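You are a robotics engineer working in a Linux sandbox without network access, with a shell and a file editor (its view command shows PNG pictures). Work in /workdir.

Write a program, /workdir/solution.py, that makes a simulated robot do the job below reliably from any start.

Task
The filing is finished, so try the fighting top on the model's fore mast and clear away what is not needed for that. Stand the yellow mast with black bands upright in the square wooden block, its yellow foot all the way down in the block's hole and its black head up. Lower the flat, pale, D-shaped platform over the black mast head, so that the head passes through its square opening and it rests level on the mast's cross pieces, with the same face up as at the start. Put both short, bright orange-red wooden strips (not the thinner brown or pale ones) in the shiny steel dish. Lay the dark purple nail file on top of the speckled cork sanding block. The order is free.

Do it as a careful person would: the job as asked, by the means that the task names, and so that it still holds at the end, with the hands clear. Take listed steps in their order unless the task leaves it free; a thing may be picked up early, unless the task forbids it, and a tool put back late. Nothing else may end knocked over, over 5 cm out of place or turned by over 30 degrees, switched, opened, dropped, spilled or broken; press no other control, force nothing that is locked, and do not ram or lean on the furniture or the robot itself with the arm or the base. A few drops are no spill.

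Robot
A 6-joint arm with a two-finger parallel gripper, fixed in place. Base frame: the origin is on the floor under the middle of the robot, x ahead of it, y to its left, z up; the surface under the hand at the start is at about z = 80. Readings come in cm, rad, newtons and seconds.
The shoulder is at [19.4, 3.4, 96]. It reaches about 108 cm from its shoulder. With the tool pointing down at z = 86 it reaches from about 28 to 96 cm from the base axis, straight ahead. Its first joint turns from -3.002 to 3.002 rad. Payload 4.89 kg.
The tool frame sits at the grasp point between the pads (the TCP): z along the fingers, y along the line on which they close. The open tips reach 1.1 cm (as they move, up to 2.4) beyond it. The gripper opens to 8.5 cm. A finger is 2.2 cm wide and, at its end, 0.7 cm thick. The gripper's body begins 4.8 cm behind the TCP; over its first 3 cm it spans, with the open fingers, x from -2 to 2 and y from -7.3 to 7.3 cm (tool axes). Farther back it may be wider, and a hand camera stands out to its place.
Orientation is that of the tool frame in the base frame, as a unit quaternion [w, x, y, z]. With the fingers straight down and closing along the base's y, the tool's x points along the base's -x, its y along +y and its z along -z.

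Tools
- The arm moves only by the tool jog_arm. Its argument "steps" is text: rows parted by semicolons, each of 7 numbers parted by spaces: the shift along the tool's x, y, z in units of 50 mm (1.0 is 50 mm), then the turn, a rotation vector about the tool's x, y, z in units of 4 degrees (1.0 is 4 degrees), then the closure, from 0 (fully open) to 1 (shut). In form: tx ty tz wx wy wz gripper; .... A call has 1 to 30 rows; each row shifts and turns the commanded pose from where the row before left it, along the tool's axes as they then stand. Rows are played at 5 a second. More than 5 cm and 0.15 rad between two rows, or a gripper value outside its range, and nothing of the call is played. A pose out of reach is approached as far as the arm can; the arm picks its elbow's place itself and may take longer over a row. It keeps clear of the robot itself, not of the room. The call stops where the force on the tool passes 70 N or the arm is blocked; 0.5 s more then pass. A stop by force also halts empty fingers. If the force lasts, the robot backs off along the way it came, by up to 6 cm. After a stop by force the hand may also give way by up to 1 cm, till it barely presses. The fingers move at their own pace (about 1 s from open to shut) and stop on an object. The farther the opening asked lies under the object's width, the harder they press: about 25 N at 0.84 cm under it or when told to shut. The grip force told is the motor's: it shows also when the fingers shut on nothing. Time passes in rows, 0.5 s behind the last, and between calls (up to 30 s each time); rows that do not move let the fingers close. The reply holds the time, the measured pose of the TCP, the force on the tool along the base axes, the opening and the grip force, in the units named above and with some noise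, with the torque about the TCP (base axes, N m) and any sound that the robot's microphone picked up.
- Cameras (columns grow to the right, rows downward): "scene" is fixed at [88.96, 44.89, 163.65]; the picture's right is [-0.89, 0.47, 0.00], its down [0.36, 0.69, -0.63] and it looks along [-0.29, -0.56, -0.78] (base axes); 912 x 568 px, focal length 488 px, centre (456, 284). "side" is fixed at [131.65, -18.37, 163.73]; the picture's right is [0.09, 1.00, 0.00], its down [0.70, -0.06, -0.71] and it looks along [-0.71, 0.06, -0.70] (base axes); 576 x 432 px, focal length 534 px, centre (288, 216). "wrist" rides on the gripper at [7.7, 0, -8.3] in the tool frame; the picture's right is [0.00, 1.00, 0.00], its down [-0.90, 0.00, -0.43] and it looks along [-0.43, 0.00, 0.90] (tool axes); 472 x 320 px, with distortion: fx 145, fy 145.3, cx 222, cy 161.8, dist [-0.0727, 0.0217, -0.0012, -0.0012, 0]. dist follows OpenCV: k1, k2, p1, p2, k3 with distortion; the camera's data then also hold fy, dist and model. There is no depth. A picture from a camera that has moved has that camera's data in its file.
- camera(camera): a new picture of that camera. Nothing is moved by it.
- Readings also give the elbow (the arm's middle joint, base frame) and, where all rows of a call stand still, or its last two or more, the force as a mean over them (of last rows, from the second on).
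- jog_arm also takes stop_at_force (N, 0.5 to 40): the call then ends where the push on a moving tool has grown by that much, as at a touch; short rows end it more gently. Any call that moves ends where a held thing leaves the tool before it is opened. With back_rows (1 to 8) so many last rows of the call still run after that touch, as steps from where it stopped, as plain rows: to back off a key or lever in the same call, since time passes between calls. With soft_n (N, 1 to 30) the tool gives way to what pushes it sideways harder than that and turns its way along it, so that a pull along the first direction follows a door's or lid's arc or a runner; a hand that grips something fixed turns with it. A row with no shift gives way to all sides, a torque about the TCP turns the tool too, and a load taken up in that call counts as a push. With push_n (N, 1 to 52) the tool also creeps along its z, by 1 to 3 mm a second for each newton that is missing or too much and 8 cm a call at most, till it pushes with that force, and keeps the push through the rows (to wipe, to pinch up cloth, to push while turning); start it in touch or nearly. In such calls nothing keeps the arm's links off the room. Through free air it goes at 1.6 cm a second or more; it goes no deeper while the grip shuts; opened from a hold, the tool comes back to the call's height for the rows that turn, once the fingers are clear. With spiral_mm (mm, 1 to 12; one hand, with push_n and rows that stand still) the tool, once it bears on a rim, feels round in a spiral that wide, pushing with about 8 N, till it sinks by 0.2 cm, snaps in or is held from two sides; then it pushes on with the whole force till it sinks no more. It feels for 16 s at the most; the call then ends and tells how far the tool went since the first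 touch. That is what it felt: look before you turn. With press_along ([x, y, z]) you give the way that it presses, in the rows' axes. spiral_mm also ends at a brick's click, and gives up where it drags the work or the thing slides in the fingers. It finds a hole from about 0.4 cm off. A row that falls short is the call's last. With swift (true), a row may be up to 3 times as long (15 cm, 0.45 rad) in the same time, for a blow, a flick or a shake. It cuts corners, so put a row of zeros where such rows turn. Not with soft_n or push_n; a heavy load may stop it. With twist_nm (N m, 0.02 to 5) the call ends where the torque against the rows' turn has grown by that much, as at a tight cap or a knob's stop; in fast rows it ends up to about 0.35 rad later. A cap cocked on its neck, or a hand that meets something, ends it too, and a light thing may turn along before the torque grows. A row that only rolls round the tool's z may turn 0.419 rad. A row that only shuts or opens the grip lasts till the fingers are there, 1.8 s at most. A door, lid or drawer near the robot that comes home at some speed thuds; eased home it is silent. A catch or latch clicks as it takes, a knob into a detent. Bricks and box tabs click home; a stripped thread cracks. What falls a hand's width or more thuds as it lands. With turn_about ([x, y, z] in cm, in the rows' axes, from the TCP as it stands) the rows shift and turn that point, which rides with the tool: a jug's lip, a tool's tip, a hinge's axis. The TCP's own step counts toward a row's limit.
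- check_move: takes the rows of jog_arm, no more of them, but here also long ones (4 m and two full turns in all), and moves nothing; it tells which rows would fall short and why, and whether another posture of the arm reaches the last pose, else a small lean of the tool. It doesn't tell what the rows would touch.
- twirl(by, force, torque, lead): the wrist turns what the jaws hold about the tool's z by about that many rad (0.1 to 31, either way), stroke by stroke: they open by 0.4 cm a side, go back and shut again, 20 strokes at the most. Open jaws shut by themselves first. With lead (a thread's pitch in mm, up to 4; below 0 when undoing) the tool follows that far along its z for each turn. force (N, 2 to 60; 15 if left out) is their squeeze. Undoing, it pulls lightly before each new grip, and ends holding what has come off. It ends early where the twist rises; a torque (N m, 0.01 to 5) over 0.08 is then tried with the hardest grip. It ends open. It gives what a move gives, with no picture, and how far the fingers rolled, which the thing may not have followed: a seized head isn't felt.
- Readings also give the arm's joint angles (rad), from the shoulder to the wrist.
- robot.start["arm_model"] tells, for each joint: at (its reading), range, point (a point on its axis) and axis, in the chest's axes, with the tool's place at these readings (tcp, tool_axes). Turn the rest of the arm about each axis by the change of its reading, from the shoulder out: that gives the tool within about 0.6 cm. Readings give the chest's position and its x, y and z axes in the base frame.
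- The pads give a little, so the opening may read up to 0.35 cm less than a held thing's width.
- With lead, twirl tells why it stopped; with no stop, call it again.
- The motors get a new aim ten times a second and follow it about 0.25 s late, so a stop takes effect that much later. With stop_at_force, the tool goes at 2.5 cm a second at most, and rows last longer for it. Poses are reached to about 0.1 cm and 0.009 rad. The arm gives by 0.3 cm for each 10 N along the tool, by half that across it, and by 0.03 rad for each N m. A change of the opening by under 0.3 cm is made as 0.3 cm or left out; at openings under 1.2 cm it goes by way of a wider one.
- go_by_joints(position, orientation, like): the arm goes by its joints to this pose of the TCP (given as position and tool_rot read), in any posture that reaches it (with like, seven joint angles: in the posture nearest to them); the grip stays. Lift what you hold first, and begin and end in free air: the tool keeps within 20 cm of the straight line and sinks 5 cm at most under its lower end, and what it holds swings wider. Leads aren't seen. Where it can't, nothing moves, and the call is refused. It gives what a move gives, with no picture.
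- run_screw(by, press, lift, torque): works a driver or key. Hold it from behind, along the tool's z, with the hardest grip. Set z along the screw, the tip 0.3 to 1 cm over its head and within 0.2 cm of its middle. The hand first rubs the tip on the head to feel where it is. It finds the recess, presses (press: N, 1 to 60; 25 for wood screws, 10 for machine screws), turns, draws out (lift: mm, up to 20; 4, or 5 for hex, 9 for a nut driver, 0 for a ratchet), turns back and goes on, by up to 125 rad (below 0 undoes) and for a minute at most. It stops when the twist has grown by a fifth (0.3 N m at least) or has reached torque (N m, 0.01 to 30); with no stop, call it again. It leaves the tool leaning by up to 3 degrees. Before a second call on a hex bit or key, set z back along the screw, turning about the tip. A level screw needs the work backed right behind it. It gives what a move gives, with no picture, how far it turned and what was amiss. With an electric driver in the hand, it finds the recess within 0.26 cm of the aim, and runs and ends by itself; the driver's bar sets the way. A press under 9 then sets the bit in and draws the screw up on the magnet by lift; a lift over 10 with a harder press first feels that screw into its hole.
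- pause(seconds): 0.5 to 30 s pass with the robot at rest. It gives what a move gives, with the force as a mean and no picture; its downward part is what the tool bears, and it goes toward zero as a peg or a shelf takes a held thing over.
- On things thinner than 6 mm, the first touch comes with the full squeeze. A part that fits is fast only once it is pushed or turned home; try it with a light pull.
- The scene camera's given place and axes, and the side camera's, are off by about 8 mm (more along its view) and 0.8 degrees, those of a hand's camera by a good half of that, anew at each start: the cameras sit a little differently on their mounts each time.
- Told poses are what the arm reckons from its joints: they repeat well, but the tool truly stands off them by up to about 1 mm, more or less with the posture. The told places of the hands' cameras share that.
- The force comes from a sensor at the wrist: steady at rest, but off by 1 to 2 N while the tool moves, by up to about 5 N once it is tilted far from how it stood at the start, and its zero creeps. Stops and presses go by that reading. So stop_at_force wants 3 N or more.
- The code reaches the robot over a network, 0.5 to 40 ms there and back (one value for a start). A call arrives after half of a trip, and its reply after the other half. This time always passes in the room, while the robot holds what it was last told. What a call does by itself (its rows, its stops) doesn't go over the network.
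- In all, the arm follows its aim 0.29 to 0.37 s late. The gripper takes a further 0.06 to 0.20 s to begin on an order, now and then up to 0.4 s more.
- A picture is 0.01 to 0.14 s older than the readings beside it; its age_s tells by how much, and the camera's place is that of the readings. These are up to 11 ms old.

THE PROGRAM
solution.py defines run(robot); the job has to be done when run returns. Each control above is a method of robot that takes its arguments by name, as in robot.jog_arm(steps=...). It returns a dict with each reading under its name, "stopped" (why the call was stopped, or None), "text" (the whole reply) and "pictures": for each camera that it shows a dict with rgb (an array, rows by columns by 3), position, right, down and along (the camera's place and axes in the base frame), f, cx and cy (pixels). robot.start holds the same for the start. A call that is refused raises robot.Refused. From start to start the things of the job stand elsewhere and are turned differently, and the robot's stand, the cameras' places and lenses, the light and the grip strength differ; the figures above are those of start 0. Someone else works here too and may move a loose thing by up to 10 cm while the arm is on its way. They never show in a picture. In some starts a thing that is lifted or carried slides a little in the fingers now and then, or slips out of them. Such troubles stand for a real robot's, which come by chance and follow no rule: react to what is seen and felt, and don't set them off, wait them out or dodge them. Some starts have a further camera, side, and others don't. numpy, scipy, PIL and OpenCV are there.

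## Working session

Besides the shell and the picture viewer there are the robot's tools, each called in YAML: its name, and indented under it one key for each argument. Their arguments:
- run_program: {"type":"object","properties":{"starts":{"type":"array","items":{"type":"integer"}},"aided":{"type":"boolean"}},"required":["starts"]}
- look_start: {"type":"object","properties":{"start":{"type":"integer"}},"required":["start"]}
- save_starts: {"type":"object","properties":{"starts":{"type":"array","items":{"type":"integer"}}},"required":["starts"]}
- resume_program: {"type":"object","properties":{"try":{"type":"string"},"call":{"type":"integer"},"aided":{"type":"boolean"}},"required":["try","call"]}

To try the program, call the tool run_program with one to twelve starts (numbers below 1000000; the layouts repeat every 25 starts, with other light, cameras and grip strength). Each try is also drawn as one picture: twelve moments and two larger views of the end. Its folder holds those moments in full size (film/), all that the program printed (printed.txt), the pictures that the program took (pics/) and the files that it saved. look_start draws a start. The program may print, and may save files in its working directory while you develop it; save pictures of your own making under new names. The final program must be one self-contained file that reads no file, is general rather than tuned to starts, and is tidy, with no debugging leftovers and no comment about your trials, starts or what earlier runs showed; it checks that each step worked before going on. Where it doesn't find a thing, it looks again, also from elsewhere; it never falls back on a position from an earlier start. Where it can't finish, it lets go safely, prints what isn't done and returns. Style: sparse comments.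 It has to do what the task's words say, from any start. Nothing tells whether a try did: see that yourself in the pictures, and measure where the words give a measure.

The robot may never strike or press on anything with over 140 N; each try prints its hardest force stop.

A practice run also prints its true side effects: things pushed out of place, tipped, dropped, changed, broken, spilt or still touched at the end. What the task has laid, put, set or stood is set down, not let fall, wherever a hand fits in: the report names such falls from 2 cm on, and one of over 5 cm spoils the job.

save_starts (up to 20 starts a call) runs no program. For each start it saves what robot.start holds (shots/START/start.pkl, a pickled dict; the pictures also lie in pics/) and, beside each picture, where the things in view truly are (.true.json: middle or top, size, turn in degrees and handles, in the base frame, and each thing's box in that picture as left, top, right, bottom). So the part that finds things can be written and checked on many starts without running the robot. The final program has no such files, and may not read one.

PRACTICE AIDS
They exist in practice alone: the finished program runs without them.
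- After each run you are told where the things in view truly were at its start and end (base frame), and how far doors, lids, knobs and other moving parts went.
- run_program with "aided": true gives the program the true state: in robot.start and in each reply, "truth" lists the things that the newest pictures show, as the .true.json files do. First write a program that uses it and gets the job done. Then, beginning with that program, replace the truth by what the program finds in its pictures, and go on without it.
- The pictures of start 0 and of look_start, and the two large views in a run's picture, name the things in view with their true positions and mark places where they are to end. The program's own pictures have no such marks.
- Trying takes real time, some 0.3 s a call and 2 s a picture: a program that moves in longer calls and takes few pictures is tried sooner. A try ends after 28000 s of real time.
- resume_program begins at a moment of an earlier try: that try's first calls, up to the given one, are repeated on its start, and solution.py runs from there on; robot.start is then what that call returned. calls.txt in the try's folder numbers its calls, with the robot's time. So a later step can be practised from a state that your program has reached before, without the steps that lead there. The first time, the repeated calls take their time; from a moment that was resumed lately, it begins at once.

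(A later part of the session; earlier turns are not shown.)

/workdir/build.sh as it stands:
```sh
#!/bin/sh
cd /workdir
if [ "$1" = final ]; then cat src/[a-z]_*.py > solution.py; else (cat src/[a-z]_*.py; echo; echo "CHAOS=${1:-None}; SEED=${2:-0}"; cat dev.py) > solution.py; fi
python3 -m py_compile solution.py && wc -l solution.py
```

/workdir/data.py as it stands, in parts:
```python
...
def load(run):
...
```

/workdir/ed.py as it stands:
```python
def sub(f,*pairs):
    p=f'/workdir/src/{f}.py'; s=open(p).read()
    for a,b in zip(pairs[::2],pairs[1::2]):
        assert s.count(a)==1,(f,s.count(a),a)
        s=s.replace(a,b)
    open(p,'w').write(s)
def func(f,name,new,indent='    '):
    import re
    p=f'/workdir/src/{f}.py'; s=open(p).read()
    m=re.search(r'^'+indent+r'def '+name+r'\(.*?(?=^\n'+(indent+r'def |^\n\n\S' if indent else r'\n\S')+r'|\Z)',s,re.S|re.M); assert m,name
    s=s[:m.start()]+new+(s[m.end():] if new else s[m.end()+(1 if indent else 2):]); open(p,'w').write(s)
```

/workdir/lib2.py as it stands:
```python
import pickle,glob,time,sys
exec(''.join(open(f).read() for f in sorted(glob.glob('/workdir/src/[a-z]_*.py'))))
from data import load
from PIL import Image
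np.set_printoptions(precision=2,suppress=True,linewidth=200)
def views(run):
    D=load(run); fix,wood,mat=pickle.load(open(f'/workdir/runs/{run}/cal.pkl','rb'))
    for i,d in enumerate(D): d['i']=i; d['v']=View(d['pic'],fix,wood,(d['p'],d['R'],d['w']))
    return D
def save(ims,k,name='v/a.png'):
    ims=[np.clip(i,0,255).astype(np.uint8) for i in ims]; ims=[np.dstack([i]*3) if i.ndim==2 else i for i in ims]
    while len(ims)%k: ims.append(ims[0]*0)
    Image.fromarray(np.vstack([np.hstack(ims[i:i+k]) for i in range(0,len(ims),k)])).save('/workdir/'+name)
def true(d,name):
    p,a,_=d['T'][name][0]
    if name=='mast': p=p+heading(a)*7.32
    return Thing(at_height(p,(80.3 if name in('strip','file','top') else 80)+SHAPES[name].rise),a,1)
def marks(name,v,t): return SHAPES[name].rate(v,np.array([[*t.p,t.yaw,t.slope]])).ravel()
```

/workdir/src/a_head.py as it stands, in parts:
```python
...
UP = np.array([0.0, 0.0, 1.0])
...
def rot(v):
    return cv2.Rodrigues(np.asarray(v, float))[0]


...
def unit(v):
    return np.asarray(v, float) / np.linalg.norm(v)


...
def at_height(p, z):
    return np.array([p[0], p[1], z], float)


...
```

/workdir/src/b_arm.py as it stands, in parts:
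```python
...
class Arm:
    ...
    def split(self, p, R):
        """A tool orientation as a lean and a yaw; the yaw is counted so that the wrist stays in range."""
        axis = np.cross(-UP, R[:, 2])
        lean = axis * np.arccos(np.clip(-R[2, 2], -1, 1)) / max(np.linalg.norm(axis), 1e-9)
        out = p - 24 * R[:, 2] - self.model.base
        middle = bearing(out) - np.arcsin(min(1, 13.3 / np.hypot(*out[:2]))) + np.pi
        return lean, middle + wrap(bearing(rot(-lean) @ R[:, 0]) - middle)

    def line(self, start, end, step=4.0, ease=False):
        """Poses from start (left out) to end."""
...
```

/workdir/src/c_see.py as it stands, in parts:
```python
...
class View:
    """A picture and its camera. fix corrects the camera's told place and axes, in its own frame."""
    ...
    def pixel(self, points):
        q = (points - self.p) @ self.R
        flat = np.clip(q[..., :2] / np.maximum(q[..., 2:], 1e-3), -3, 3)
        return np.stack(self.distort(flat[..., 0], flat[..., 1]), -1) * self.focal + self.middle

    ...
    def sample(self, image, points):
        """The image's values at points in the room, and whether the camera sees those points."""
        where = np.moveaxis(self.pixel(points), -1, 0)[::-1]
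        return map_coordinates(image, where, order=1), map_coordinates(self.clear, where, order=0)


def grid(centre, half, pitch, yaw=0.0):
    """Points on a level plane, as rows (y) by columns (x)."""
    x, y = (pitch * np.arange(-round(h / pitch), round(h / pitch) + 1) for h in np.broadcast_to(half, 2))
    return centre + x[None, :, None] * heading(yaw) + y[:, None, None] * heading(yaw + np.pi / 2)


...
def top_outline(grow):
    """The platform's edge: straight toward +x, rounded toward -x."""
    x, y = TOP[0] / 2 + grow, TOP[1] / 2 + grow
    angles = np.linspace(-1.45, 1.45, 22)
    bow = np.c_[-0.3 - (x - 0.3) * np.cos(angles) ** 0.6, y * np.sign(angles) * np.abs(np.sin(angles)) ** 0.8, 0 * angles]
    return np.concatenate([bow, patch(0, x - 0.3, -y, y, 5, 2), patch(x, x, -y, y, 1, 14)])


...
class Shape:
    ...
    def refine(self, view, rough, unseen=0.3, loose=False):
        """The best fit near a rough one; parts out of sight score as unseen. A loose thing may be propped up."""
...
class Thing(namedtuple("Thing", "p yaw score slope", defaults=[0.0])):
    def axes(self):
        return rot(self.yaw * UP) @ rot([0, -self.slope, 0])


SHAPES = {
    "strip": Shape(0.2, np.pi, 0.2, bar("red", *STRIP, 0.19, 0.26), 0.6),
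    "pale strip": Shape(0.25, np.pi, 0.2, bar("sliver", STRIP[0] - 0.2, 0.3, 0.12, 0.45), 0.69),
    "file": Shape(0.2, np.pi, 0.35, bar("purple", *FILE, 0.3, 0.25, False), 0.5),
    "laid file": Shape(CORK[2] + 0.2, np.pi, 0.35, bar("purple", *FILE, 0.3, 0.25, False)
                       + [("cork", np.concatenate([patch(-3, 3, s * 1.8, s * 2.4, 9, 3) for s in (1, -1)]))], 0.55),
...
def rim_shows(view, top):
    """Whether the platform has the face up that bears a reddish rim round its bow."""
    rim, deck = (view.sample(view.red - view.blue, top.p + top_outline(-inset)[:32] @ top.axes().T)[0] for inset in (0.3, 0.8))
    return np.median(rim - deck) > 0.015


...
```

```bash
cd /workdir && for d in runs/019_* runs/020_* runs/021_* runs/015_*; do echo $d; grep -A9 "> grip top" $d/dbg.txt | grep -E " 3.0 t|confirm" | cut -c1-110 | head -6; done; python3 -W ignore pv.py 021s1:16; cat pv.py
```

```text
runs/019_start13
   = confirm top [ 69.23 -27.17  80.5 ] 229.1 s0.98 ERR [-0.03  0.14] 0.1
   .jog 372 16 3.0 t 645.7 [69.17, -27.23, 81.94] F [0.3, 0.0, 1.1] w 6.79 stopped in row 11: the force on the
   = confirm top [ 55.07 -14.94  80.2 ] 227.6 s0.53 ERR [-0.02  0.08] -1.4
   .jog 388 16 3.0 t 675.4 [54.71, -14.63, 81.89] F [-0.1, -0.8, -0.2] w 6.79 stopped in row 9: the force on t
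runs/019_start2
   = confirm top [ 76.19 -27.07  80.5 ] 229.2 s1.00 ERR [-0.01 -0.03] 0.2
   .jog 202 16 3.0 t 370.9 [76.14, -26.99, 82.0] F [0.8, -0.7, 0.6] w 6.83 stopped in row 9: the force on the 
   = confirm top [ 71.   -21.93  80.5 ] 230.6 s0.98 ERR [0.02 0.02] 0.6
   .jog 217 16 3.0 t 396.3 [71.02, -21.9, 81.99] F [0.9, -0.8, 0.4] w 6.83 stopped in row 9: the force on the 
runs/019_start8
   = confirm top [ 76.11 -27.04  80.5 ] 228.9 s0.98 ERR [ 0.01 -0.11] -0.1
   .jog 220 16 3.0 t 405.1 [76.07, -27.06, 82.0] F [0.9, 0.7, 0.6] w 6.84 stopped in row 9: the force on the t
runs/020_start1
   = confirm top [ 76.14 -27.05  80.5 ] 229.0 s1.00 ERR [ 0.01 -0.08] 0.0
   .jog 243 16 3.0 t 471.3 [76.11, -27.18, 81.99] F [-0.1, 0.3, 0.6] w 6.8 stopped in row 9: the force on the 
   = confirm top [ 71.92 -23.06  80.5 ] 229.8 s0.98 ERR [ 0.02 -0.09] -0.2
   .jog 259 16 3.0 t 499.3 [71.96, -23.08, 81.98] F [-0.1, -0.3, 0.6] w 6.8 stopped in row 8: the force on the
runs/020_start12
   = confirm top [ 77.2  -26.76  80.5 ] 33.5 s1.00 ERR [0.08 0.12] -0.5
   .jog 419 16 3.0 t 672.6 [78.09, -26.19, 81.53] F [0.3, -0.7, 0.5] w 8.24 stopped in row 12: the force on th
   = confirm top [ 77.31 -27.28  80.5 ] 33.4 s0.99 ERR [0.07 0.1 ] 0.4
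   .jog 433 16 3.0 t 694.6 [77.33, -27.29, 81.99] F [0.5, -0.4, 0.9] w 6.84 stopped in row 10: the force on th
   = confirm top [ 67.54 -17.35  80.2 ] 32.3 s0.80 ERR [0.05 0.38] 0.3
   .jog 450 16 3.0 t 726.7 [67.24, -16.85, 81.94] F [0.1, -0.8, -0.2] w 6.84 stopped in row 9: the force on th
runs/020_start3
   = confirm top [ 76.33 -34.15  80.5 ] 228.6 s1.00 ERR [-0.12  0.06] -0.4
   .jog 221 16 3.0 t 396.2 [76.28, -34.19, 82.11] F [0.4, 0.5, 1.2] w 6.81 stopped in row 7: the force on the 
   = confirm top [ 64.31 -21.78  80.2 ] 229.8 s0.89 ERR [-0.09  0.07] -0.2
   .jog 237 16 3.0 t 423.0 [63.96, -21.35, 82.05] F [1.8, 2.2, -0.9] w 6.81 stopped in row 8: the force on the
runs/020_start6
   = confirm top [ 72.66 -23.52  80.5 ] 229.2 s0.98 ERR [ 0.04 -0.02] 0.2
   .jog 390 16 3.0 t 681.2 [72.81, -23.47, 82.0] F [0.1, -0.2, 0.8] w 6.81 stopped in row 10: the force on the
runs/020_start9
   = confirm top [ 76.15 -20.05  80.5 ] 229.2 s0.99 ERR [ 0.07 -0.01] 0.2
   .jog 431 16 3.0 t 815.6 [76.18, -20.23, 81.94] F [0.3, -0.4, 1.4] w 6.85 stopped in row 11: the force on th
runs/021_start0
   = confirm top [ 77.97 -45.93  80.5 ] 287.9 s0.99 ERR [-0.04  0.09] -0.1
   .jog 39 16 3.0 t 80.1 [77.93, -46.0, 81.98] F [0.4, -0.1, 0.3] w 6.83 stopped in row 11: the force on the t
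   = confirm top [ 59.47 -17.89  80.2 ] 316.3 s0.86 ERR [-0.1  -0.09] 0.3
   .jog 59 16 3.0 t 113.1 [58.75, -18.63, 81.79] F [0.7, 0.6, 1.3] w 6.83 stopped in row 9: the force on the t
  = confirm top [ 61.81 -15.34  80.2 ] 315.8 s0.71 ERR [-0.1   0.12] -0.2
  .jog 81 16 3.0 t 156.3 [61.78, -15.37, 81.67] F [-0.1, -0.4, 1.0] w 6.83 stopped in row 9: the force on the 
runs/021_start1
   = confirm top [ 76.15 -27.08  80.5 ] 228.9 s0.99 ERR [ 0.02 -0.05] -0.1
   .jog 39 16 3.0 t 75.6 [76.19, -27.07, 82.22] F [0.5, 0.4, 1.5] w 6.85 stopped in row 8: the force on the to
runs/015_start0
   = confirm top [ 77.94 -45.93  80.5 ] 288.2 s0.99 ERR [-0.05  0.06] 0.2
   .jog 98 17 3.0 t 177.2 [77.97, -46.08, 81.98] F [-0.2, 0.5, 0.9] w 6.81 stopped in row 8: the force on the 
   = confirm top [67.15 -9.93 80.2 ] 404.7 s0.77 ERR [-0.13  0.09] -1.3
   .jog 150 17 3.0 t 270.4 [66.86, -9.66, 81.92] F [0.8, 0.4, 0.7] w 6.83 stopped in row 8: the force on the t
runs/015_start1
   = confirm top [ 76.15 -27.08  80.5 ] 229.4 s1.00 ERR [ 0.02 -0.05] 0.4
   .jog 136 17 3.0 t 255.1 [76.17, -27.11, 81.96] F [0.4, 0.3, 0.9] w 6.85 stopped in row 9: the force on the 
runs/015_start11
   = confirm top [ 79.66 -23.67  80.5 ] 228.7 s1.00 ERR [0.22 0.  ] -0.3
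   .jog 122 17 3.0 t 230.2 [79.7, -23.72, 81.97] F [0.5, 1.1, 0.8] w 6.8 stopped in row 8: the force on the to
   = confirm top [71.35 -5.16 80.2 ] 223.7 s0.92 ERR [ 0.15 -0.06] 0.7
   .jog 174 17 3.0 t 327.1 [70.99, -4.73, 81.89] F [-0.2, 1.5, -0.2] w 6.83 stopped in row 10: the force on th
runs/015_start12
   = confirm top [ 77.22 -26.78  80.5 ] 34.1 s1.00 ERR [0.08 0.09] 0.1
   .jog 308 17 3.0 t 528.6 [77.96, -26.16, 81.51] F [0.3, -0.2, 0.7] w 8.24 stopped in row 10: the force on th
runs/015_start13
   = confirm top [ 69.21 -27.17  80.5 ] 229.0 s0.96 ERR [-0.01  0.13] 0.0
   .jog 449 17 3.0 t 758.1 [69.33, -27.32, 81.94] F [0.6, 0.3, 1.2] w 6.79 stopped in row 10: the force on the
   = confirm top [ 58.99 -29.95  80.5 ] 227.5 s0.97 ERR [0.05 0.17] -0.5
   .jog 465 17 3.0 t 783.0 [58.55, -29.6, 82.19] F [0.2, -0.7, 0.6] w 6.84 stopped in row 9: the force on the 
runs/015_start14
   = confirm top [ 74.78 -43.24  80.5 ] 289.6 s0.96 ERR [-0.06 -0.  ] -0.4
   .jog 140 17 3.0 t 262.1 [74.76, -43.44, 81.97] F [0.3, -0.2, 0.3] w 6.8 stopped in row 9: the force on the 
runs/015_start27
   = confirm top [ 76.3  -27.08  80.5 ] 229.0 s0.99 ERR [-0.09  0.06] 0.0
   .jog 187 17 3.0 t 356.8 [76.29, -27.06, 81.98] F [0.4, -0.4, 1.2] w 6.84 stopped in row 10: the force on th
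runs/015_start33
   = confirm top [ 76.26 -27.2   80.5 ] 229.2 s0.98 ERR [0.04 0.11] 0.2
   .jog 141 17 3.0 t 253.5 [76.21, -26.99, 81.94] F [0.2, -0.4, 0.4] w 6.84 stopped in row 10: the force on th
runs/015_start34
   = confirm top [ 76.19 -20.    80.5 ] 228.9 s0.93 ERR [ 0.01 -0.01] -0.1
   .jog 172 17 3.0 t 312.6 [76.2, -19.94, 82.0] F [0.6, 0.0, 0.7] w 6.85 stopped in row 9: the force on the to
   = confirm top [ 74.51 -21.31  80.5 ] 265.4 s0.84 ERR [ 0.22 -0.17] 2.4
   .jog 186 17 3.0 t 332.9 [74.39, -23.07, 81.79] F [0.3, 0.1, 0.9] w 8.2 stopped in row 8: the force on the t
runs/015_start7
   = confirm top [ 81.04 -45.38  80.5 ] 229.7 s0.95 ERR [-0.11  0.1 ] -0.3
   .jog 100 17 3.0 t 182.6 [80.96, -45.3, 81.98] F [-0.3, 0.2, 0.7] w 6.81 stopped in row 9: the force on the 
   !! confirm Trouble the platform is not where it was
   = confirm top [ 52.84 -46.2   80.5 ] 219.2 s0.99 ERR [-0.18  0.15] -0.8
   .jog 166 17 3.0 t 286.3 [52.41, -45.75, 82.24] F [0.4, 1.6, 0.1] w 6.81 stopped in row 9: the force on the 
# usage: pv.py run:pic[:name[:half]] ...   crops round the true place of a thing
from lib2 import *
ims=[]; C={}
for a in sys.argv[1:]:
    run,i,*r=a.split(':'); run=run.replace('s','_start'); D=C.get(run) or C.setdefault(run,views(run)); d=D[int(i)]; v=d['v']
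    if not r: ims.append(cv2.resize(v.rgb[:,76:396],(400,400),interpolation=cv2.INTER_CUBIC)); continue
    size=int(r[1]) if len(r)>1 else 70
    t=min(d['T'][r[0]],key=lambda t:apart(t[0],d['p']) if len(r)<3 else -t[0][2]); x,y=v.pixel(t[0]).astype(int); print(a,d['tag'][-30:],t)
    x,y=np.clip(x,0,471),np.clip(y,0,319)
    ims.append(cv2.resize(np.pad(v.rgb,((size,size),(size,size),(0,0)))[y:y+2*size,x:x+2*size],(400,400),interpolation=cv2.INTER_CUBIC))
save(ims,min(4,len(ims)))
```

View /workdir/v/a.png

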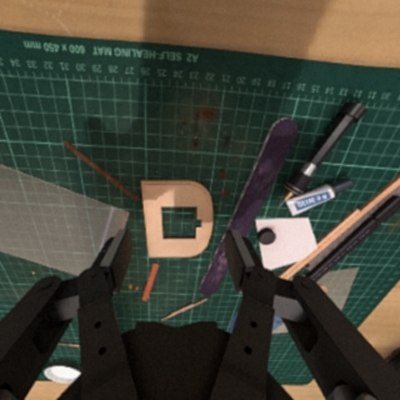

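```bash
cd /workdir && cat t50.py; echo ------; cat t51.py; echo -----; cat t49.py; echo ----; cat lib2.py; grep -E "pic|rim_shows|MOVED top|inspect top" runs/021_start0/dbg.txt | cut -c1-100 | tr '\n' ';'
```

```text
from lib2 import *
import os
out=[]
for run in sorted(os.listdir('runs')):
    if run[:3] not in ('014','015','016','017','019','020') or not os.path.exists(f'runs/{run}/cal.pkl'): continue
    D=load(run); fix,wood,mat=pickle.load(open(f'/workdir/runs/{run}/cal.pkl','rb')); last=[]
    for i,d in enumerate(D):
        if not d['tag'].endswith(' top') or 'top' not in d['T']: continue
        p,a,t=d['T']['top'][0]
        if p[2]>81 or apart(p,d['p'])>6: continue
        key=np.r_[p,d['p']]
        if any(np.linalg.norm(key-k)<0.5 for k in last) and t<90: continue
        last.append(key)
        out.append((run,i,p,a,t,d['pic'],(d['p'],d['R'],d['w']),(fix,wood,mat)))
pickle.dump(out,open('faces.pkl','wb')); print(len(out))
------
from lib2 import *
R=pickle.load(open(sys.argv[1] if len(sys.argv)>1 else 'faces.pkl','rb'))
ims=[np.full((330,400,3),255,np.uint8) for _ in range(6)]; G=np.arange(-0.9,0.6,0.04)
for im in ims: cv2.line(im,(0,165),(400,165),(0,0,0)); cv2.line(im,(240,0),(240,330),(0,0,0))
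for run,i,p,a,t,pic,hand,(fix,wood,mat) in sorted(R,key=lambda r:r[4]):
    v=View(pic,fix,wood,hand); f=SHAPES['top'].refine(v,Thing(at_height(p,p[2]+0.05),a,1)); onmat=p[2]>80.42
    pts=np.array([f.p+top_outline(g)[:32]@rot(f.yaw*UP).T for g in G])
    for k,(im,sc) in enumerate(((v.red,0.12),(v.blue,0.15),(v.light,0.4))):
        val=v.sample(im,pts)[0]; val=np.median(val-val[:6].mean(0),1)
        xy=np.c_[(G+0.9)/1.5*400,165-val/sc*165].astype(np.int32)
        cv2.polylines(ims[3*onmat+k],[xy],False,(255,0,0) if t>90 else (0,0,255) if np.linalg.norm(v.p-p)<17 else (0,200,200),1,cv2.LINE_AA)
save(ims,3)
-----
from lib2 import *
ims=[]
for run,I in (('020_start9',(134,135,139,140,143,146,149)),('020_start3',None),('019_start13',None)):
    D=views(run)
    if I is None: I=[d['i'] for d in D if d['tag'].endswith('top') and 'top' in d['T'] and d['T']['top'][0][0][2]<80.3][:2]
    for i in I:
        d=D[i]; p,a,t=d['T']['top'][0]; v=d['v']
        pts=grid(p+0.1*UP,4.5,0.03,a)
        im=np.dstack([map_coordinates(v.rgb[...,c],np.moveaxis(v.pixel(pts),-1,0)[::-1],order=3) for c in range(3)])
        ims.append(im*1.2); print(run,i,p,t,np.linalg.norm(v.p-p).round(1))
save(ims,4)
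----
import pickle,glob,time,sys
exec(''.join(open(f).read() for f in sorted(glob.glob('/workdir/src/[a-z]_*.py'))))
from data import load
from PIL import Image
np.set_printoptions(precision=2,suppress=True,linewidth=200)
def views(run):
    D=load(run); fix,wood,mat=pickle.load(open(f'/workdir/runs/{run}/cal.pkl','rb'))
    for i,d in enumerate(D): d['i']=i; d['v']=View(d['pic'],fix,wood,(d['p'],d['R'],d['w']))
    return D
def save(ims,k,name='v/a.png'):
    ims=[np.clip(i,0,255).astype(np.uint8) for i in ims]; ims=[np.dstack([i]*3) if i.ndim==2 else i for i in ims]
    while len(ims)%k: ims.append(ims[0]*0)
    Image.fromarray(np.vstack([np.hstack(ims[i:i+k]) for i in range(0,len(ims),k)])).save('/workdir/'+name)
def true(d,name):
    p,a,_=d['T'][name][0]
    if name=='mast': p=p+heading(a)*7.32
    return Thing(at_height(p,(80.3 if name in('strip','file','top') else 80)+SHAPES[name].rise),a,1)
def marks(name,v,t): return SHAPES[name].rate(v,np.array([[*t.p,t.yaw,t.slope]])).ravel()
 .pic 0; .pic 1; .pic 2; .pic 3; .pic 4; .pic 5; .pic 6; .pic 7; .pic 8;= inspect top ([ 77.93 -45.97  80.5 ] 288.0 s0.95 ERR [-0.02  0.04] 0.0, );= rim_shows  False;.pic 9;= rim_shows  True;.pic 10;= rim_shows  False;  .pic 11;  .pic 12;  .pic 13;  .pic 14;  .pic 15; > pick top #32 t68;    .pic 16;  .pic 17;  ~MOVED top [ 59.6 -17.9  80.2] -44.0 0; = inspect top ([ 59.59 -17.82  80.2 ] 316.3 s0.90 ERR [-0.06  0.05] 0.3, ); > pick top #51 t97;    .pic 18; .pic 19; ~MOVED top [ 61.8 -15.5  80.2] -44.0 180;= inspect top ([ 61.81 -15.45  80.2 ] 316.6 s0.91 ERR [-0.03  0.04] 0.6, );= rim_shows  True;.pic 20;= rim_shows  False;.pic 21;= rim_shows  False;> pick top #74 t143;   .pic 22; .pic 23; ~MOVED top [ 77.8 -46.   80.5] -72.0 180;= inspect top ([ 77.78 -46.    80.5 ] 288.5 s0.90 ERR [-0.01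 -0.02] 0.5, );= rim_shows  False;.pic 24;= rim_shows  False;.pic 25;= rim_shows  False;  .pic 26;  .pic 27;  .pic 28;  .pic 29;  .pic 30; > pick top #107 t198;    .pic 31;  .pic 32;  ~MOVED top [ 59.6 -17.8  80.2] -44.0 180; = inspect top ([ 59.63 -17.71  80.2 ] 315.4 s0.93 ERR [-0.04  0.08] -0.6, ); > pick top #126 t228;    .pic 33; .pic 34; ~MOVED top [ 61.9 -15.2  80.2] -44.0 0;= inspect top ([ 61.91 -15.19  80.2 ] 317.0 s0.84 ERR [-0.    0.01] 1.0, );= rim_shows  True;.pic 35;= rim_shows  True;.pic 36;= rim_shows  True;
```

```bash
cd /workdir && cat > t52.py <<'E'
from lib2 import *
ims=[]
D=views('021_start0')
for i in (8,9,16,18,35,19,20,22,24,31,33,23):
    d=D[i]; p,a,t=d['T']['top'][0]; v=d['v']
    pts=grid(p+0.1*UP,4.5,0.03,a)
    im=np.dstack([map_coordinates(v.rgb[...,c],np.moveaxis(v.pixel(pts),-1,0)[::-1],order=3) for c in range(3)])
    ims.append(im*1.15); print(i,p,t,np.linalg.norm(v.p-p).round(1))
save(ims,4)
E
python3 -W ignore t52.py
```

```text
8 [ 77.9 -46.   80.5] 0 19.6
9 [ 77.9 -46.   80.5] 0 15.1
16 [ 77.9 -46.   80.5] 0 13.4
18 [ 59.6 -17.9  80.2] 0 14.4
35 [ 61.9 -15.2  80.2] 0 15.1
19 [ 61.8 -15.5  80.2] 180 21.0
20 [ 61.8 -15.5  80.2] 180 15.0
22 [ 61.8 -15.5  80.2] 180 13.4
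24 [ 77.8 -46.   80.5] 180 15.1
31 [ 77.8 -46.   80.5] 180 13.4
33 [ 59.6 -17.8  80.2] 180 14.4
23 [ 77.8 -46.   80.5] 180 19.5
```

View /workdir/v/a.png

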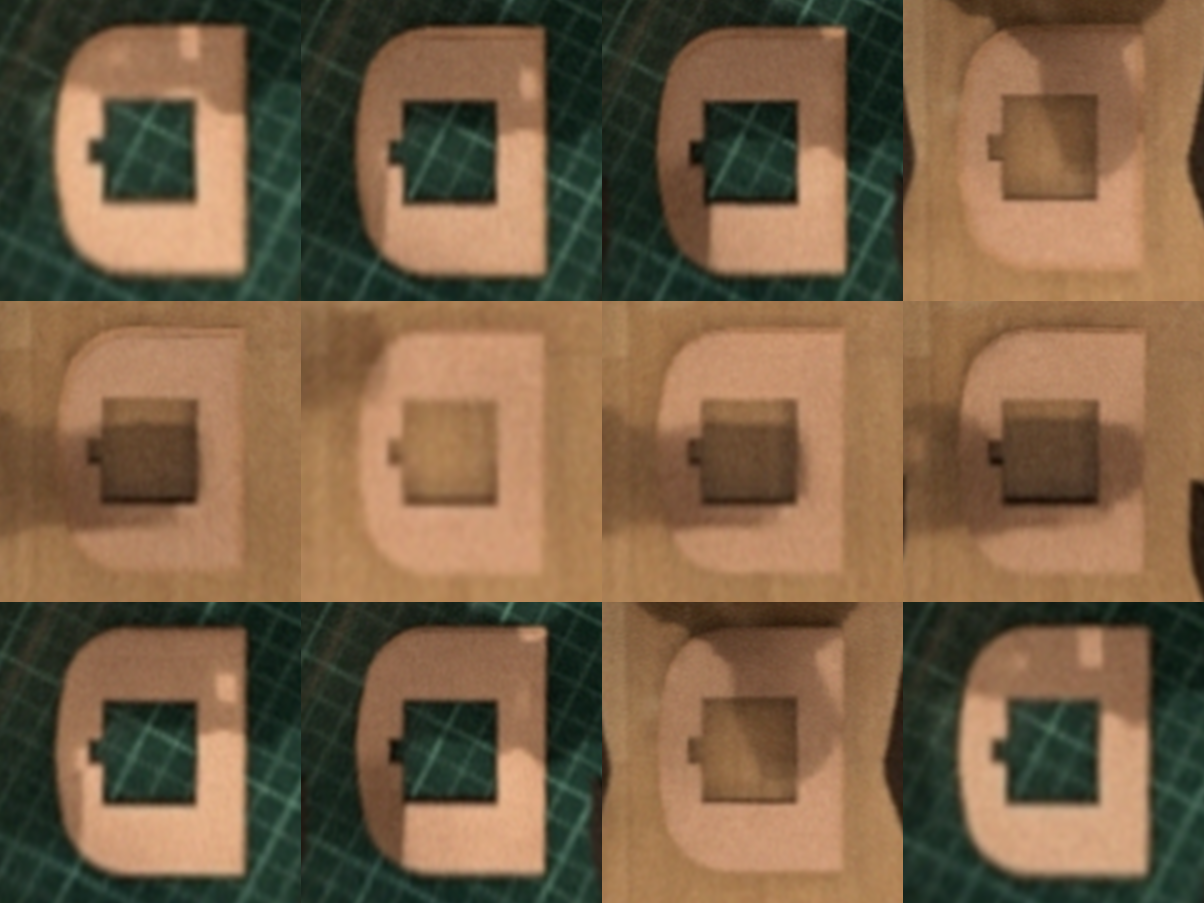

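```bash
cd /workdir && sed -i "s/'019','020')/'019','020','021')/; s/if not d\['tag'\].endswith(' top') or 'top' not in d\['T'\]: continue/if not (d['tag'].endswith(' top') or run[:3]>='021') or 'top' not in d['T']: continue/" t50.py && python3 -W ignore t50.py && cat > t53.py <<'E'
from lib2 import *
R=pickle.load(open('faces.pkl','rb'))
ims=[np.full((330,500,3),255,np.uint8) for _ in range(4)]; G=np.arange(-0.9,0.6,0.04)
for im in ims: cv2.line(im,(0,220),(500,220),(0,0,0)); cv2.line(im,(300,0),(300,330),(0,0,0))
res=[]
for run,i,p,a,t,pic,hand,(fix,wood,mat) in sorted(R,key=lambda r:r[4]):
    v=View(pic,fix,wood,hand); f=SHAPES['top'].refine(v,Thing(at_height(p,p[2]+0.05),a,1)); onmat=p[2]>80.42
    if f.score<0.6: continue
    pts=np.array([f.p+top_outline(g)[:32]@rot(f.yaw*UP).T for g in G])
    C=np.stack([v.sample(v.rgb[...,c].copy(),pts)[0] for c in range(3)],-1)+1
    U=C/np.linalg.norm(C,axis=-1,keepdims=True)
    deck=np.median(U[:6].reshape(-1,3),0); bg=np.median(U[-6:].reshape(-1,3),0)
    n=unit(np.cross(deck,bg)); n*=np.sign(n@(0.3,0,-1))
    val=U@n; val=np.median(val-val[:6].mean(0),1)
    near=np.linalg.norm(v.p-p)<17
    xy=np.c_[(G+0.9)/1.5*500,220-val/0.03*220].astype(np.int32)
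    cv2.polylines(ims[2*onmat+near],[xy],False,(255,0,0) if t>90 else (0,0,255),1,cv2.LINE_AA)
    res.append((onmat,near,t>90,val[(G>-0.36)&(G<-0.05)].mean(),run,i))
save(ims,2)
for k in itertools.product((0,1),repeat=3):
    r=sorted(x[3] for x in res if x[:3]==k); print('mat,near,under',k,len(r),np.round(np.array(r[:5]+r[-3:])*1000,1))
E
python3 -W ignore t53.py
```

```text
154
mat,near,under (0, 0, 0) 10 [-10.1   7.    7.3   7.6  10.1  11.1  14.1  18. ]
mat,near,under (0, 0, 1) 25 [-6.5 -5.7 -5.4 -5.2 -4.3  0.9  3.3  4.7]
mat,near,under (0, 1, 0) 9 [ 5.6  6.5 10.5 11.1 11.3 12.3 13.  18.3]
mat,near,under (0, 1, 1) 4 [-0.6 -0.2  0.   2.5 -0.2  0.   2.5]
mat,near,under (1, 0, 0) 51 [3.3 3.6 5.  5.  5.1 9.  9.4 9.4]
mat,near,under (1, 0, 1) 1 [-2.9 -2.9]
mat,near,under (1, 1, 0) 48 [ 4.1  4.2  5.4  5.9  6.3 12.3 13.1 15.2]
mat,near,under (1, 1, 1) 3 [-3.4 -0.4  1.4 -3.4 -0.4  1.4]
```

View /workdir/v/a.png

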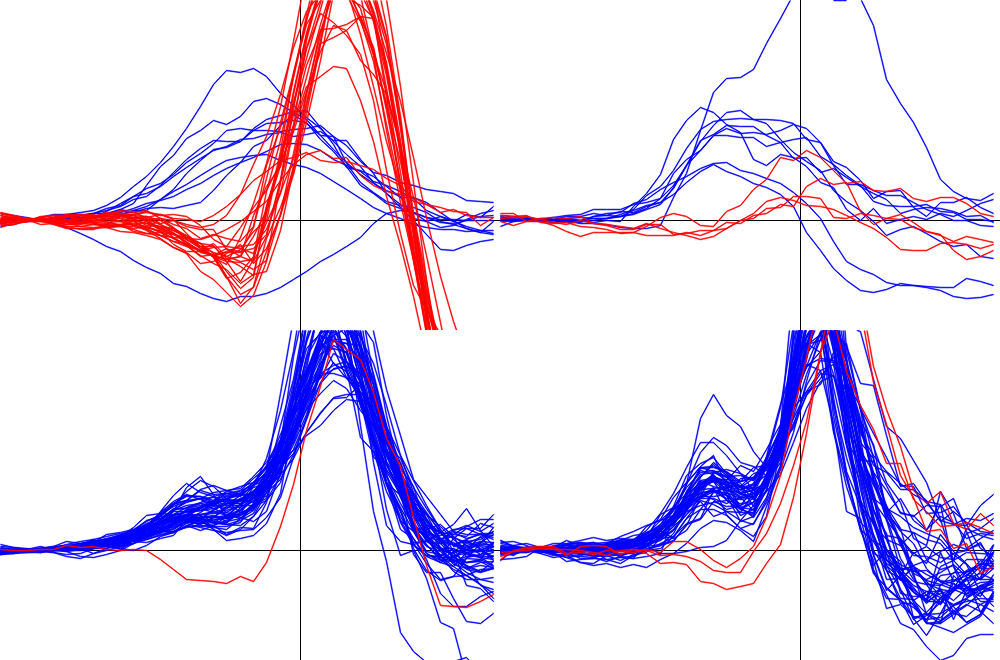

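```bash
cd /workdir && cat > t53.py <<'E'
from lib2 import *
R=pickle.load(open('faces.pkl','rb'))
res=[]
def rimv(view,top):
    def tints(grow):
        rgb=np.stack([view.sample(plane, top.p + top_outline(grow)[:32] @ top.axes().T)[0] for plane in cv2.split(view.rgb)],-1)+1
        return rgb/np.linalg.norm(rgb,axis=1,keepdims=True)
    deck,rim,ground=(np.concatenate([tints(g) for g in gs]) for gs in ((-0.85,-0.75,-0.65),(-0.34,-0.28,-0.22),(0.4,0.5,0.6)))
    n=unit(np.cross(np.median(deck,0),np.median(ground,0)))
    s=n@(1,0,-1.5)
    return np.median((rim-deck)@n)*np.sign(s),s
for run,i,p,a,t,pic,hand,(fix,wood,mat) in sorted(R,key=lambda r:r[4]):
    v=View(pic,fix,wood,hand); f=SHAPES['top'].refine(v,Thing(at_height(p,p[2]+0.05),a,1)); onmat=p[2]>80.42
    if f.score<0.6: continue
    near=np.linalg.norm(v.p-p)<17
    val,s=rimv(v,f)
    res.append((onmat,near,t>90,val,run,i,s))
    if (val>0.003)==(t>90) or abs(s)<0.5: print(run,i,p,t,near,val,s)
for k in itertools.product((0,1),repeat=3):
    r=sorted(x[3] for x in res if x[:3]==k); print('mat,near,under',k,len(r),np.round(np.array(r[:5]+r[-3:])*1000,1))
E
python3 -W ignore t53.py
```

```text
014_start10 31 [ 83.2 -38.9  80.5] 0 False 0.002681013485659237 -1.155961975319719
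014_start5 33 [75.8 -8.8 80.2] 0 False 0.0068367426359209225 -0.3073250006870521
014_start5 46 [75.8 -8.8 80.2] 0 True 0.010456051159708126 -0.4591955165087402
015_start0 34 [67.3 -9.9 80.2] 0 True 0.013216717024397355 -0.394440663685506
016_start4 89 [ 72.7 -23.5  80.5] 0 True 0.0011070276906409004 -1.0452228432215536
017_start2 106 [ 56.1 -21.7  80.2] 0 False 0.0057028227974273565 -0.47016206219485823
017_start4 41 [58.8 -9.4 80.2] 0 False 0.010311547965938356 -0.02949725019616095
017_start4 42 [58.8 -9.4 80.2] 0 True 0.006844429205020428 -0.4759349166889632
017_start8 93 [ 63.3 -13.7  80.2] 0 True 0.006158247178994177 -0.3567667050832228
021_start0 8 [ 77.9 -46.   80.5] 0 False 0.0028885066747224727 -1.1243988246475687
021_start0 18 [ 59.6 -17.9  80.2] 0 True 0.009313234723236734 -0.48537283349931604
016_start13 79 [ 62.3 -28.6  80.6] 1 True 0.002565957605735504 -1.0570837404102928
020_start12 69 [ 67.7 -17.7  80.4] 4 False 0.0029203510211617146 -0.8655999706026052
021_start0 19 [ 61.8 -15.5  80.2] 180 False 0.000585056923640208 -0.46370205415626137
021_start0 20 [ 61.8 -15.5  80.2] 180 True -0.0012603336121702786 -0.49592634009200653
021_start0 21 [ 61.8 -15.5  80.2] 180 True -0.0015070644316971882 -0.3553377545735963
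021_start0 22 [ 61.8 -15.5  80.2] 180 True -0.0013725312953176147 -0.4369181090675706
mat,near,under (0, 0, 0) 10 [ 2.9  5.7  6.8  7.9  8.1 10.3 12.2 15.6]
mat,near,under (0, 0, 1) 25 [-6.  -5.3 -4.6 -4.5 -4.2 -0.5 -0.   0.6]
mat,near,under (0, 1, 0) 9 [ 6.2  6.8  9.3  9.4  9.5 13.2 14.4 14.6]
mat,near,under (0, 1, 1) 4 [-1.5 -1.4 -1.3  1.1 -1.4 -1.3  1.1]
mat,near,under (1, 0, 0) 51 [2.7 2.9 3.  3.1 3.5 7.4 7.5 8.1]
mat,near,under (1, 0, 1) 1 [-4.4 -4.4]
mat,near,under (1, 1, 0) 48 [ 1.1  2.6  4.3  5.   5.1 12.8 13.7 14. ]
mat,near,under (1, 1, 1) 3 [-4.  -2.2 -0.7 -4.  -2.2 -0.7]
```

```bash
cd /workdir && cat > e14.py <<'E'
from ed import *
func('c_see','rim_shows','''def rim_shows(view, top):
    """Whether the platform shows the face with a rim round its bow: a tint that no blend of deck and ground gives."""
    def tints(grow):
        points = top.p + np.concatenate([top_outline(grow + step)[:32] for step in (-0.06, 0, 0.06)]) @ top.axes().T
        rgb = np.stack([view.sample(plane, points)[0] for plane in cv2.split(view.rgb + 1)], -1)
        return rgb / np.linalg.norm(rgb, axis=1, keepdims=True)

    deck, rim, ground = tints(-0.75), tints(-0.28), tints(0.5)
    across = unit(np.cross(np.median(deck, 0), np.median(ground, 0)))
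    return np.median((rim - deck) @ across) * np.sign(across @ (1, -1, -1)) > 0.0016
''', indent='')
E
python3 -W ignore e14.py; cat > t53.py <<'E'
from lib2 import *
R=pickle.load(open('faces.pkl','rb'))
bad=0
for run,i,p,a,t,pic,hand,(fix,wood,mat) in sorted(R,key=lambda r:r[4]):
    v=View(pic,fix,wood,hand); f=SHAPES['top'].refine(v,Thing(at_height(p,p[2]+0.05),a,1))
    if f.score<0.6: continue
    if rim_shows(v,f)==(t>90): print(run,i,p,t,np.linalg.norm(v.p-p))
E
python3 -W ignore t53.py; grep -n -A14 "^def rim_shows" src/c_see.py
```

```text
015_start7 25 [ 80.9 -45.4  80.5] 0 21.562790497891463
015_start7 37 [ 52.6 -46.2  80.5] 0 21.571472267662248
016_start4 89 [ 72.7 -23.5  80.5] 0 15.717308366005689
327:def rim_shows(view, top):
328-    """Whether the platform shows the face with a rim round its bow: a tint that no blend of deck and ground gives."""
329-    def tints(grow):
330-        points = top.p + np.concatenate([top_outline(grow + step)[:32] for step in (-0.06, 0, 0.06)]) @ top.axes().T
331-        rgb = np.stack([view.sample(plane, points)[0] for plane in cv2.split(view.rgb + 1)], -1)
332-        return rgb / np.linalg.norm(rgb, axis=1, keepdims=True)
333-
334-    deck, rim, ground = tints(-0.75), tints(-0.28), tints(0.5)
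335-    across = unit(np.cross(np.median(deck, 0), np.median(ground, 0)))
336-    return np.median((rim - deck) @ across) * np.sign(across @ (1, -1, -1)) > 0.0016
337-
338-
339-def find_mat(views, centre):
340-    """The rectangle of the mat's size that holds the most green; its y axis points toward the centre."""
341-    best = Thing(centre, 0.0, 0.0)
```

```bash
cd /workdir && cat > t53.py <<'E'
from lib2 import *
R=pickle.load(open('faces.pkl','rb'))
A={0:[],1:[]}
for run,i,p,a,t,pic,hand,(fix,wood,mat) in sorted(R,key=lambda r:r[4]):
    view=View(pic,fix,wood,hand); top=SHAPES['top'].refine(view,Thing(at_height(p,p[2]+0.05),a,1))
    if top.score<0.6 or t>90: continue
    def tints(grow):
        points = top.p + np.concatenate([top_outline(grow + step)[:32] for step in (-0.06, 0, 0.06)]) @ top.axes().T
        rgb = np.stack([view.sample(plane, points)[0] for plane in cv2.split(view.rgb + 1)], -1)
        return rgb / np.linalg.norm(rgb, axis=1, keepdims=True)
    deck, rim, ground = tints(-0.75), tints(-0.28), tints(0.5)
    across = unit(np.cross(np.median(deck, 0), np.median(ground, 0)))
    val=np.median((rim-deck)@across)
    A[int(p[2]>80.42)].append(np.r_[across*np.sign(val),val*1000])
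    if run=='015_start7': print(run,i,A[int(p[2]>80.42)][-1])
for k in A: a=np.array(A[k]); print(k,np.percentile(a,[0,5,50,95,100],axis=0))
E
python3 -W ignore t53.py
```

```text
015_start7 25 [-0.06  0.68 -0.73 -4.27]
015_start7 26 [-0.04  0.67 -0.74 -5.59]
015_start7 34 [-0.05  0.68 -0.74 -5.38]
015_start7 37 [-0.05  0.68 -0.73 -6.75]
015_start7 38 [-0.05  0.68 -0.74 -7.33]
0 [[  0.46  -0.83  -0.49 -15.8 ]
 [  0.54  -0.83  -0.45 -14.11]
 [  0.58  -0.81   0.03  -9.76]
 [  0.67  -0.57   0.18  -5.55]
 [  0.71  -0.54   0.3   -3.13]]
1 [[ -0.07   0.62  -0.78 -13.87]
 [ -0.06   0.63  -0.78  -9.78]
 [ -0.03   0.65  -0.76  -6.12]
 [ -0.01   0.67  -0.74  -3.34]
 [  0.     0.68  -0.73  -0.79]]
```

```bash
cd /workdir && cat > e14.py <<'E'
from ed import *
sub('c_see','''    across = unit(np.cross(np.median(deck, 0), np.median(ground, 0)))
    return np.median((rim - deck) @ across) * np.sign(across @ (1, -1, -1)) > 0.0016''','''    return np.median((rim - deck) @ unit(np.cross(np.median(ground, 0), np.median(deck, 0)))) > 0.0016''')
E
python3 -W ignore e14.py; cat > t53.py <<'E'
from lib2 import *
R=pickle.load(open('faces.pkl','rb'))
for run,i,p,a,t,pic,hand,(fix,wood,mat) in sorted(R,key=lambda r:r[4]):
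    v=View(pic,fix,wood,hand); f=SHAPES['top'].refine(v,Thing(at_height(p,p[2]+0.05),a,1))
    if f.score<0.6: continue
    if rim_shows(v,f)==(t>90): print(run,i,p,t,np.linalg.norm(v.p-p))
E
python3 -W ignore t53.py; ./build.sh "dict(top=(2,35,60))" 3
```

```text
016_start4 89 [ 72.7 -23.5  80.5] 0 15.717308366005689
1733 solution.py
```

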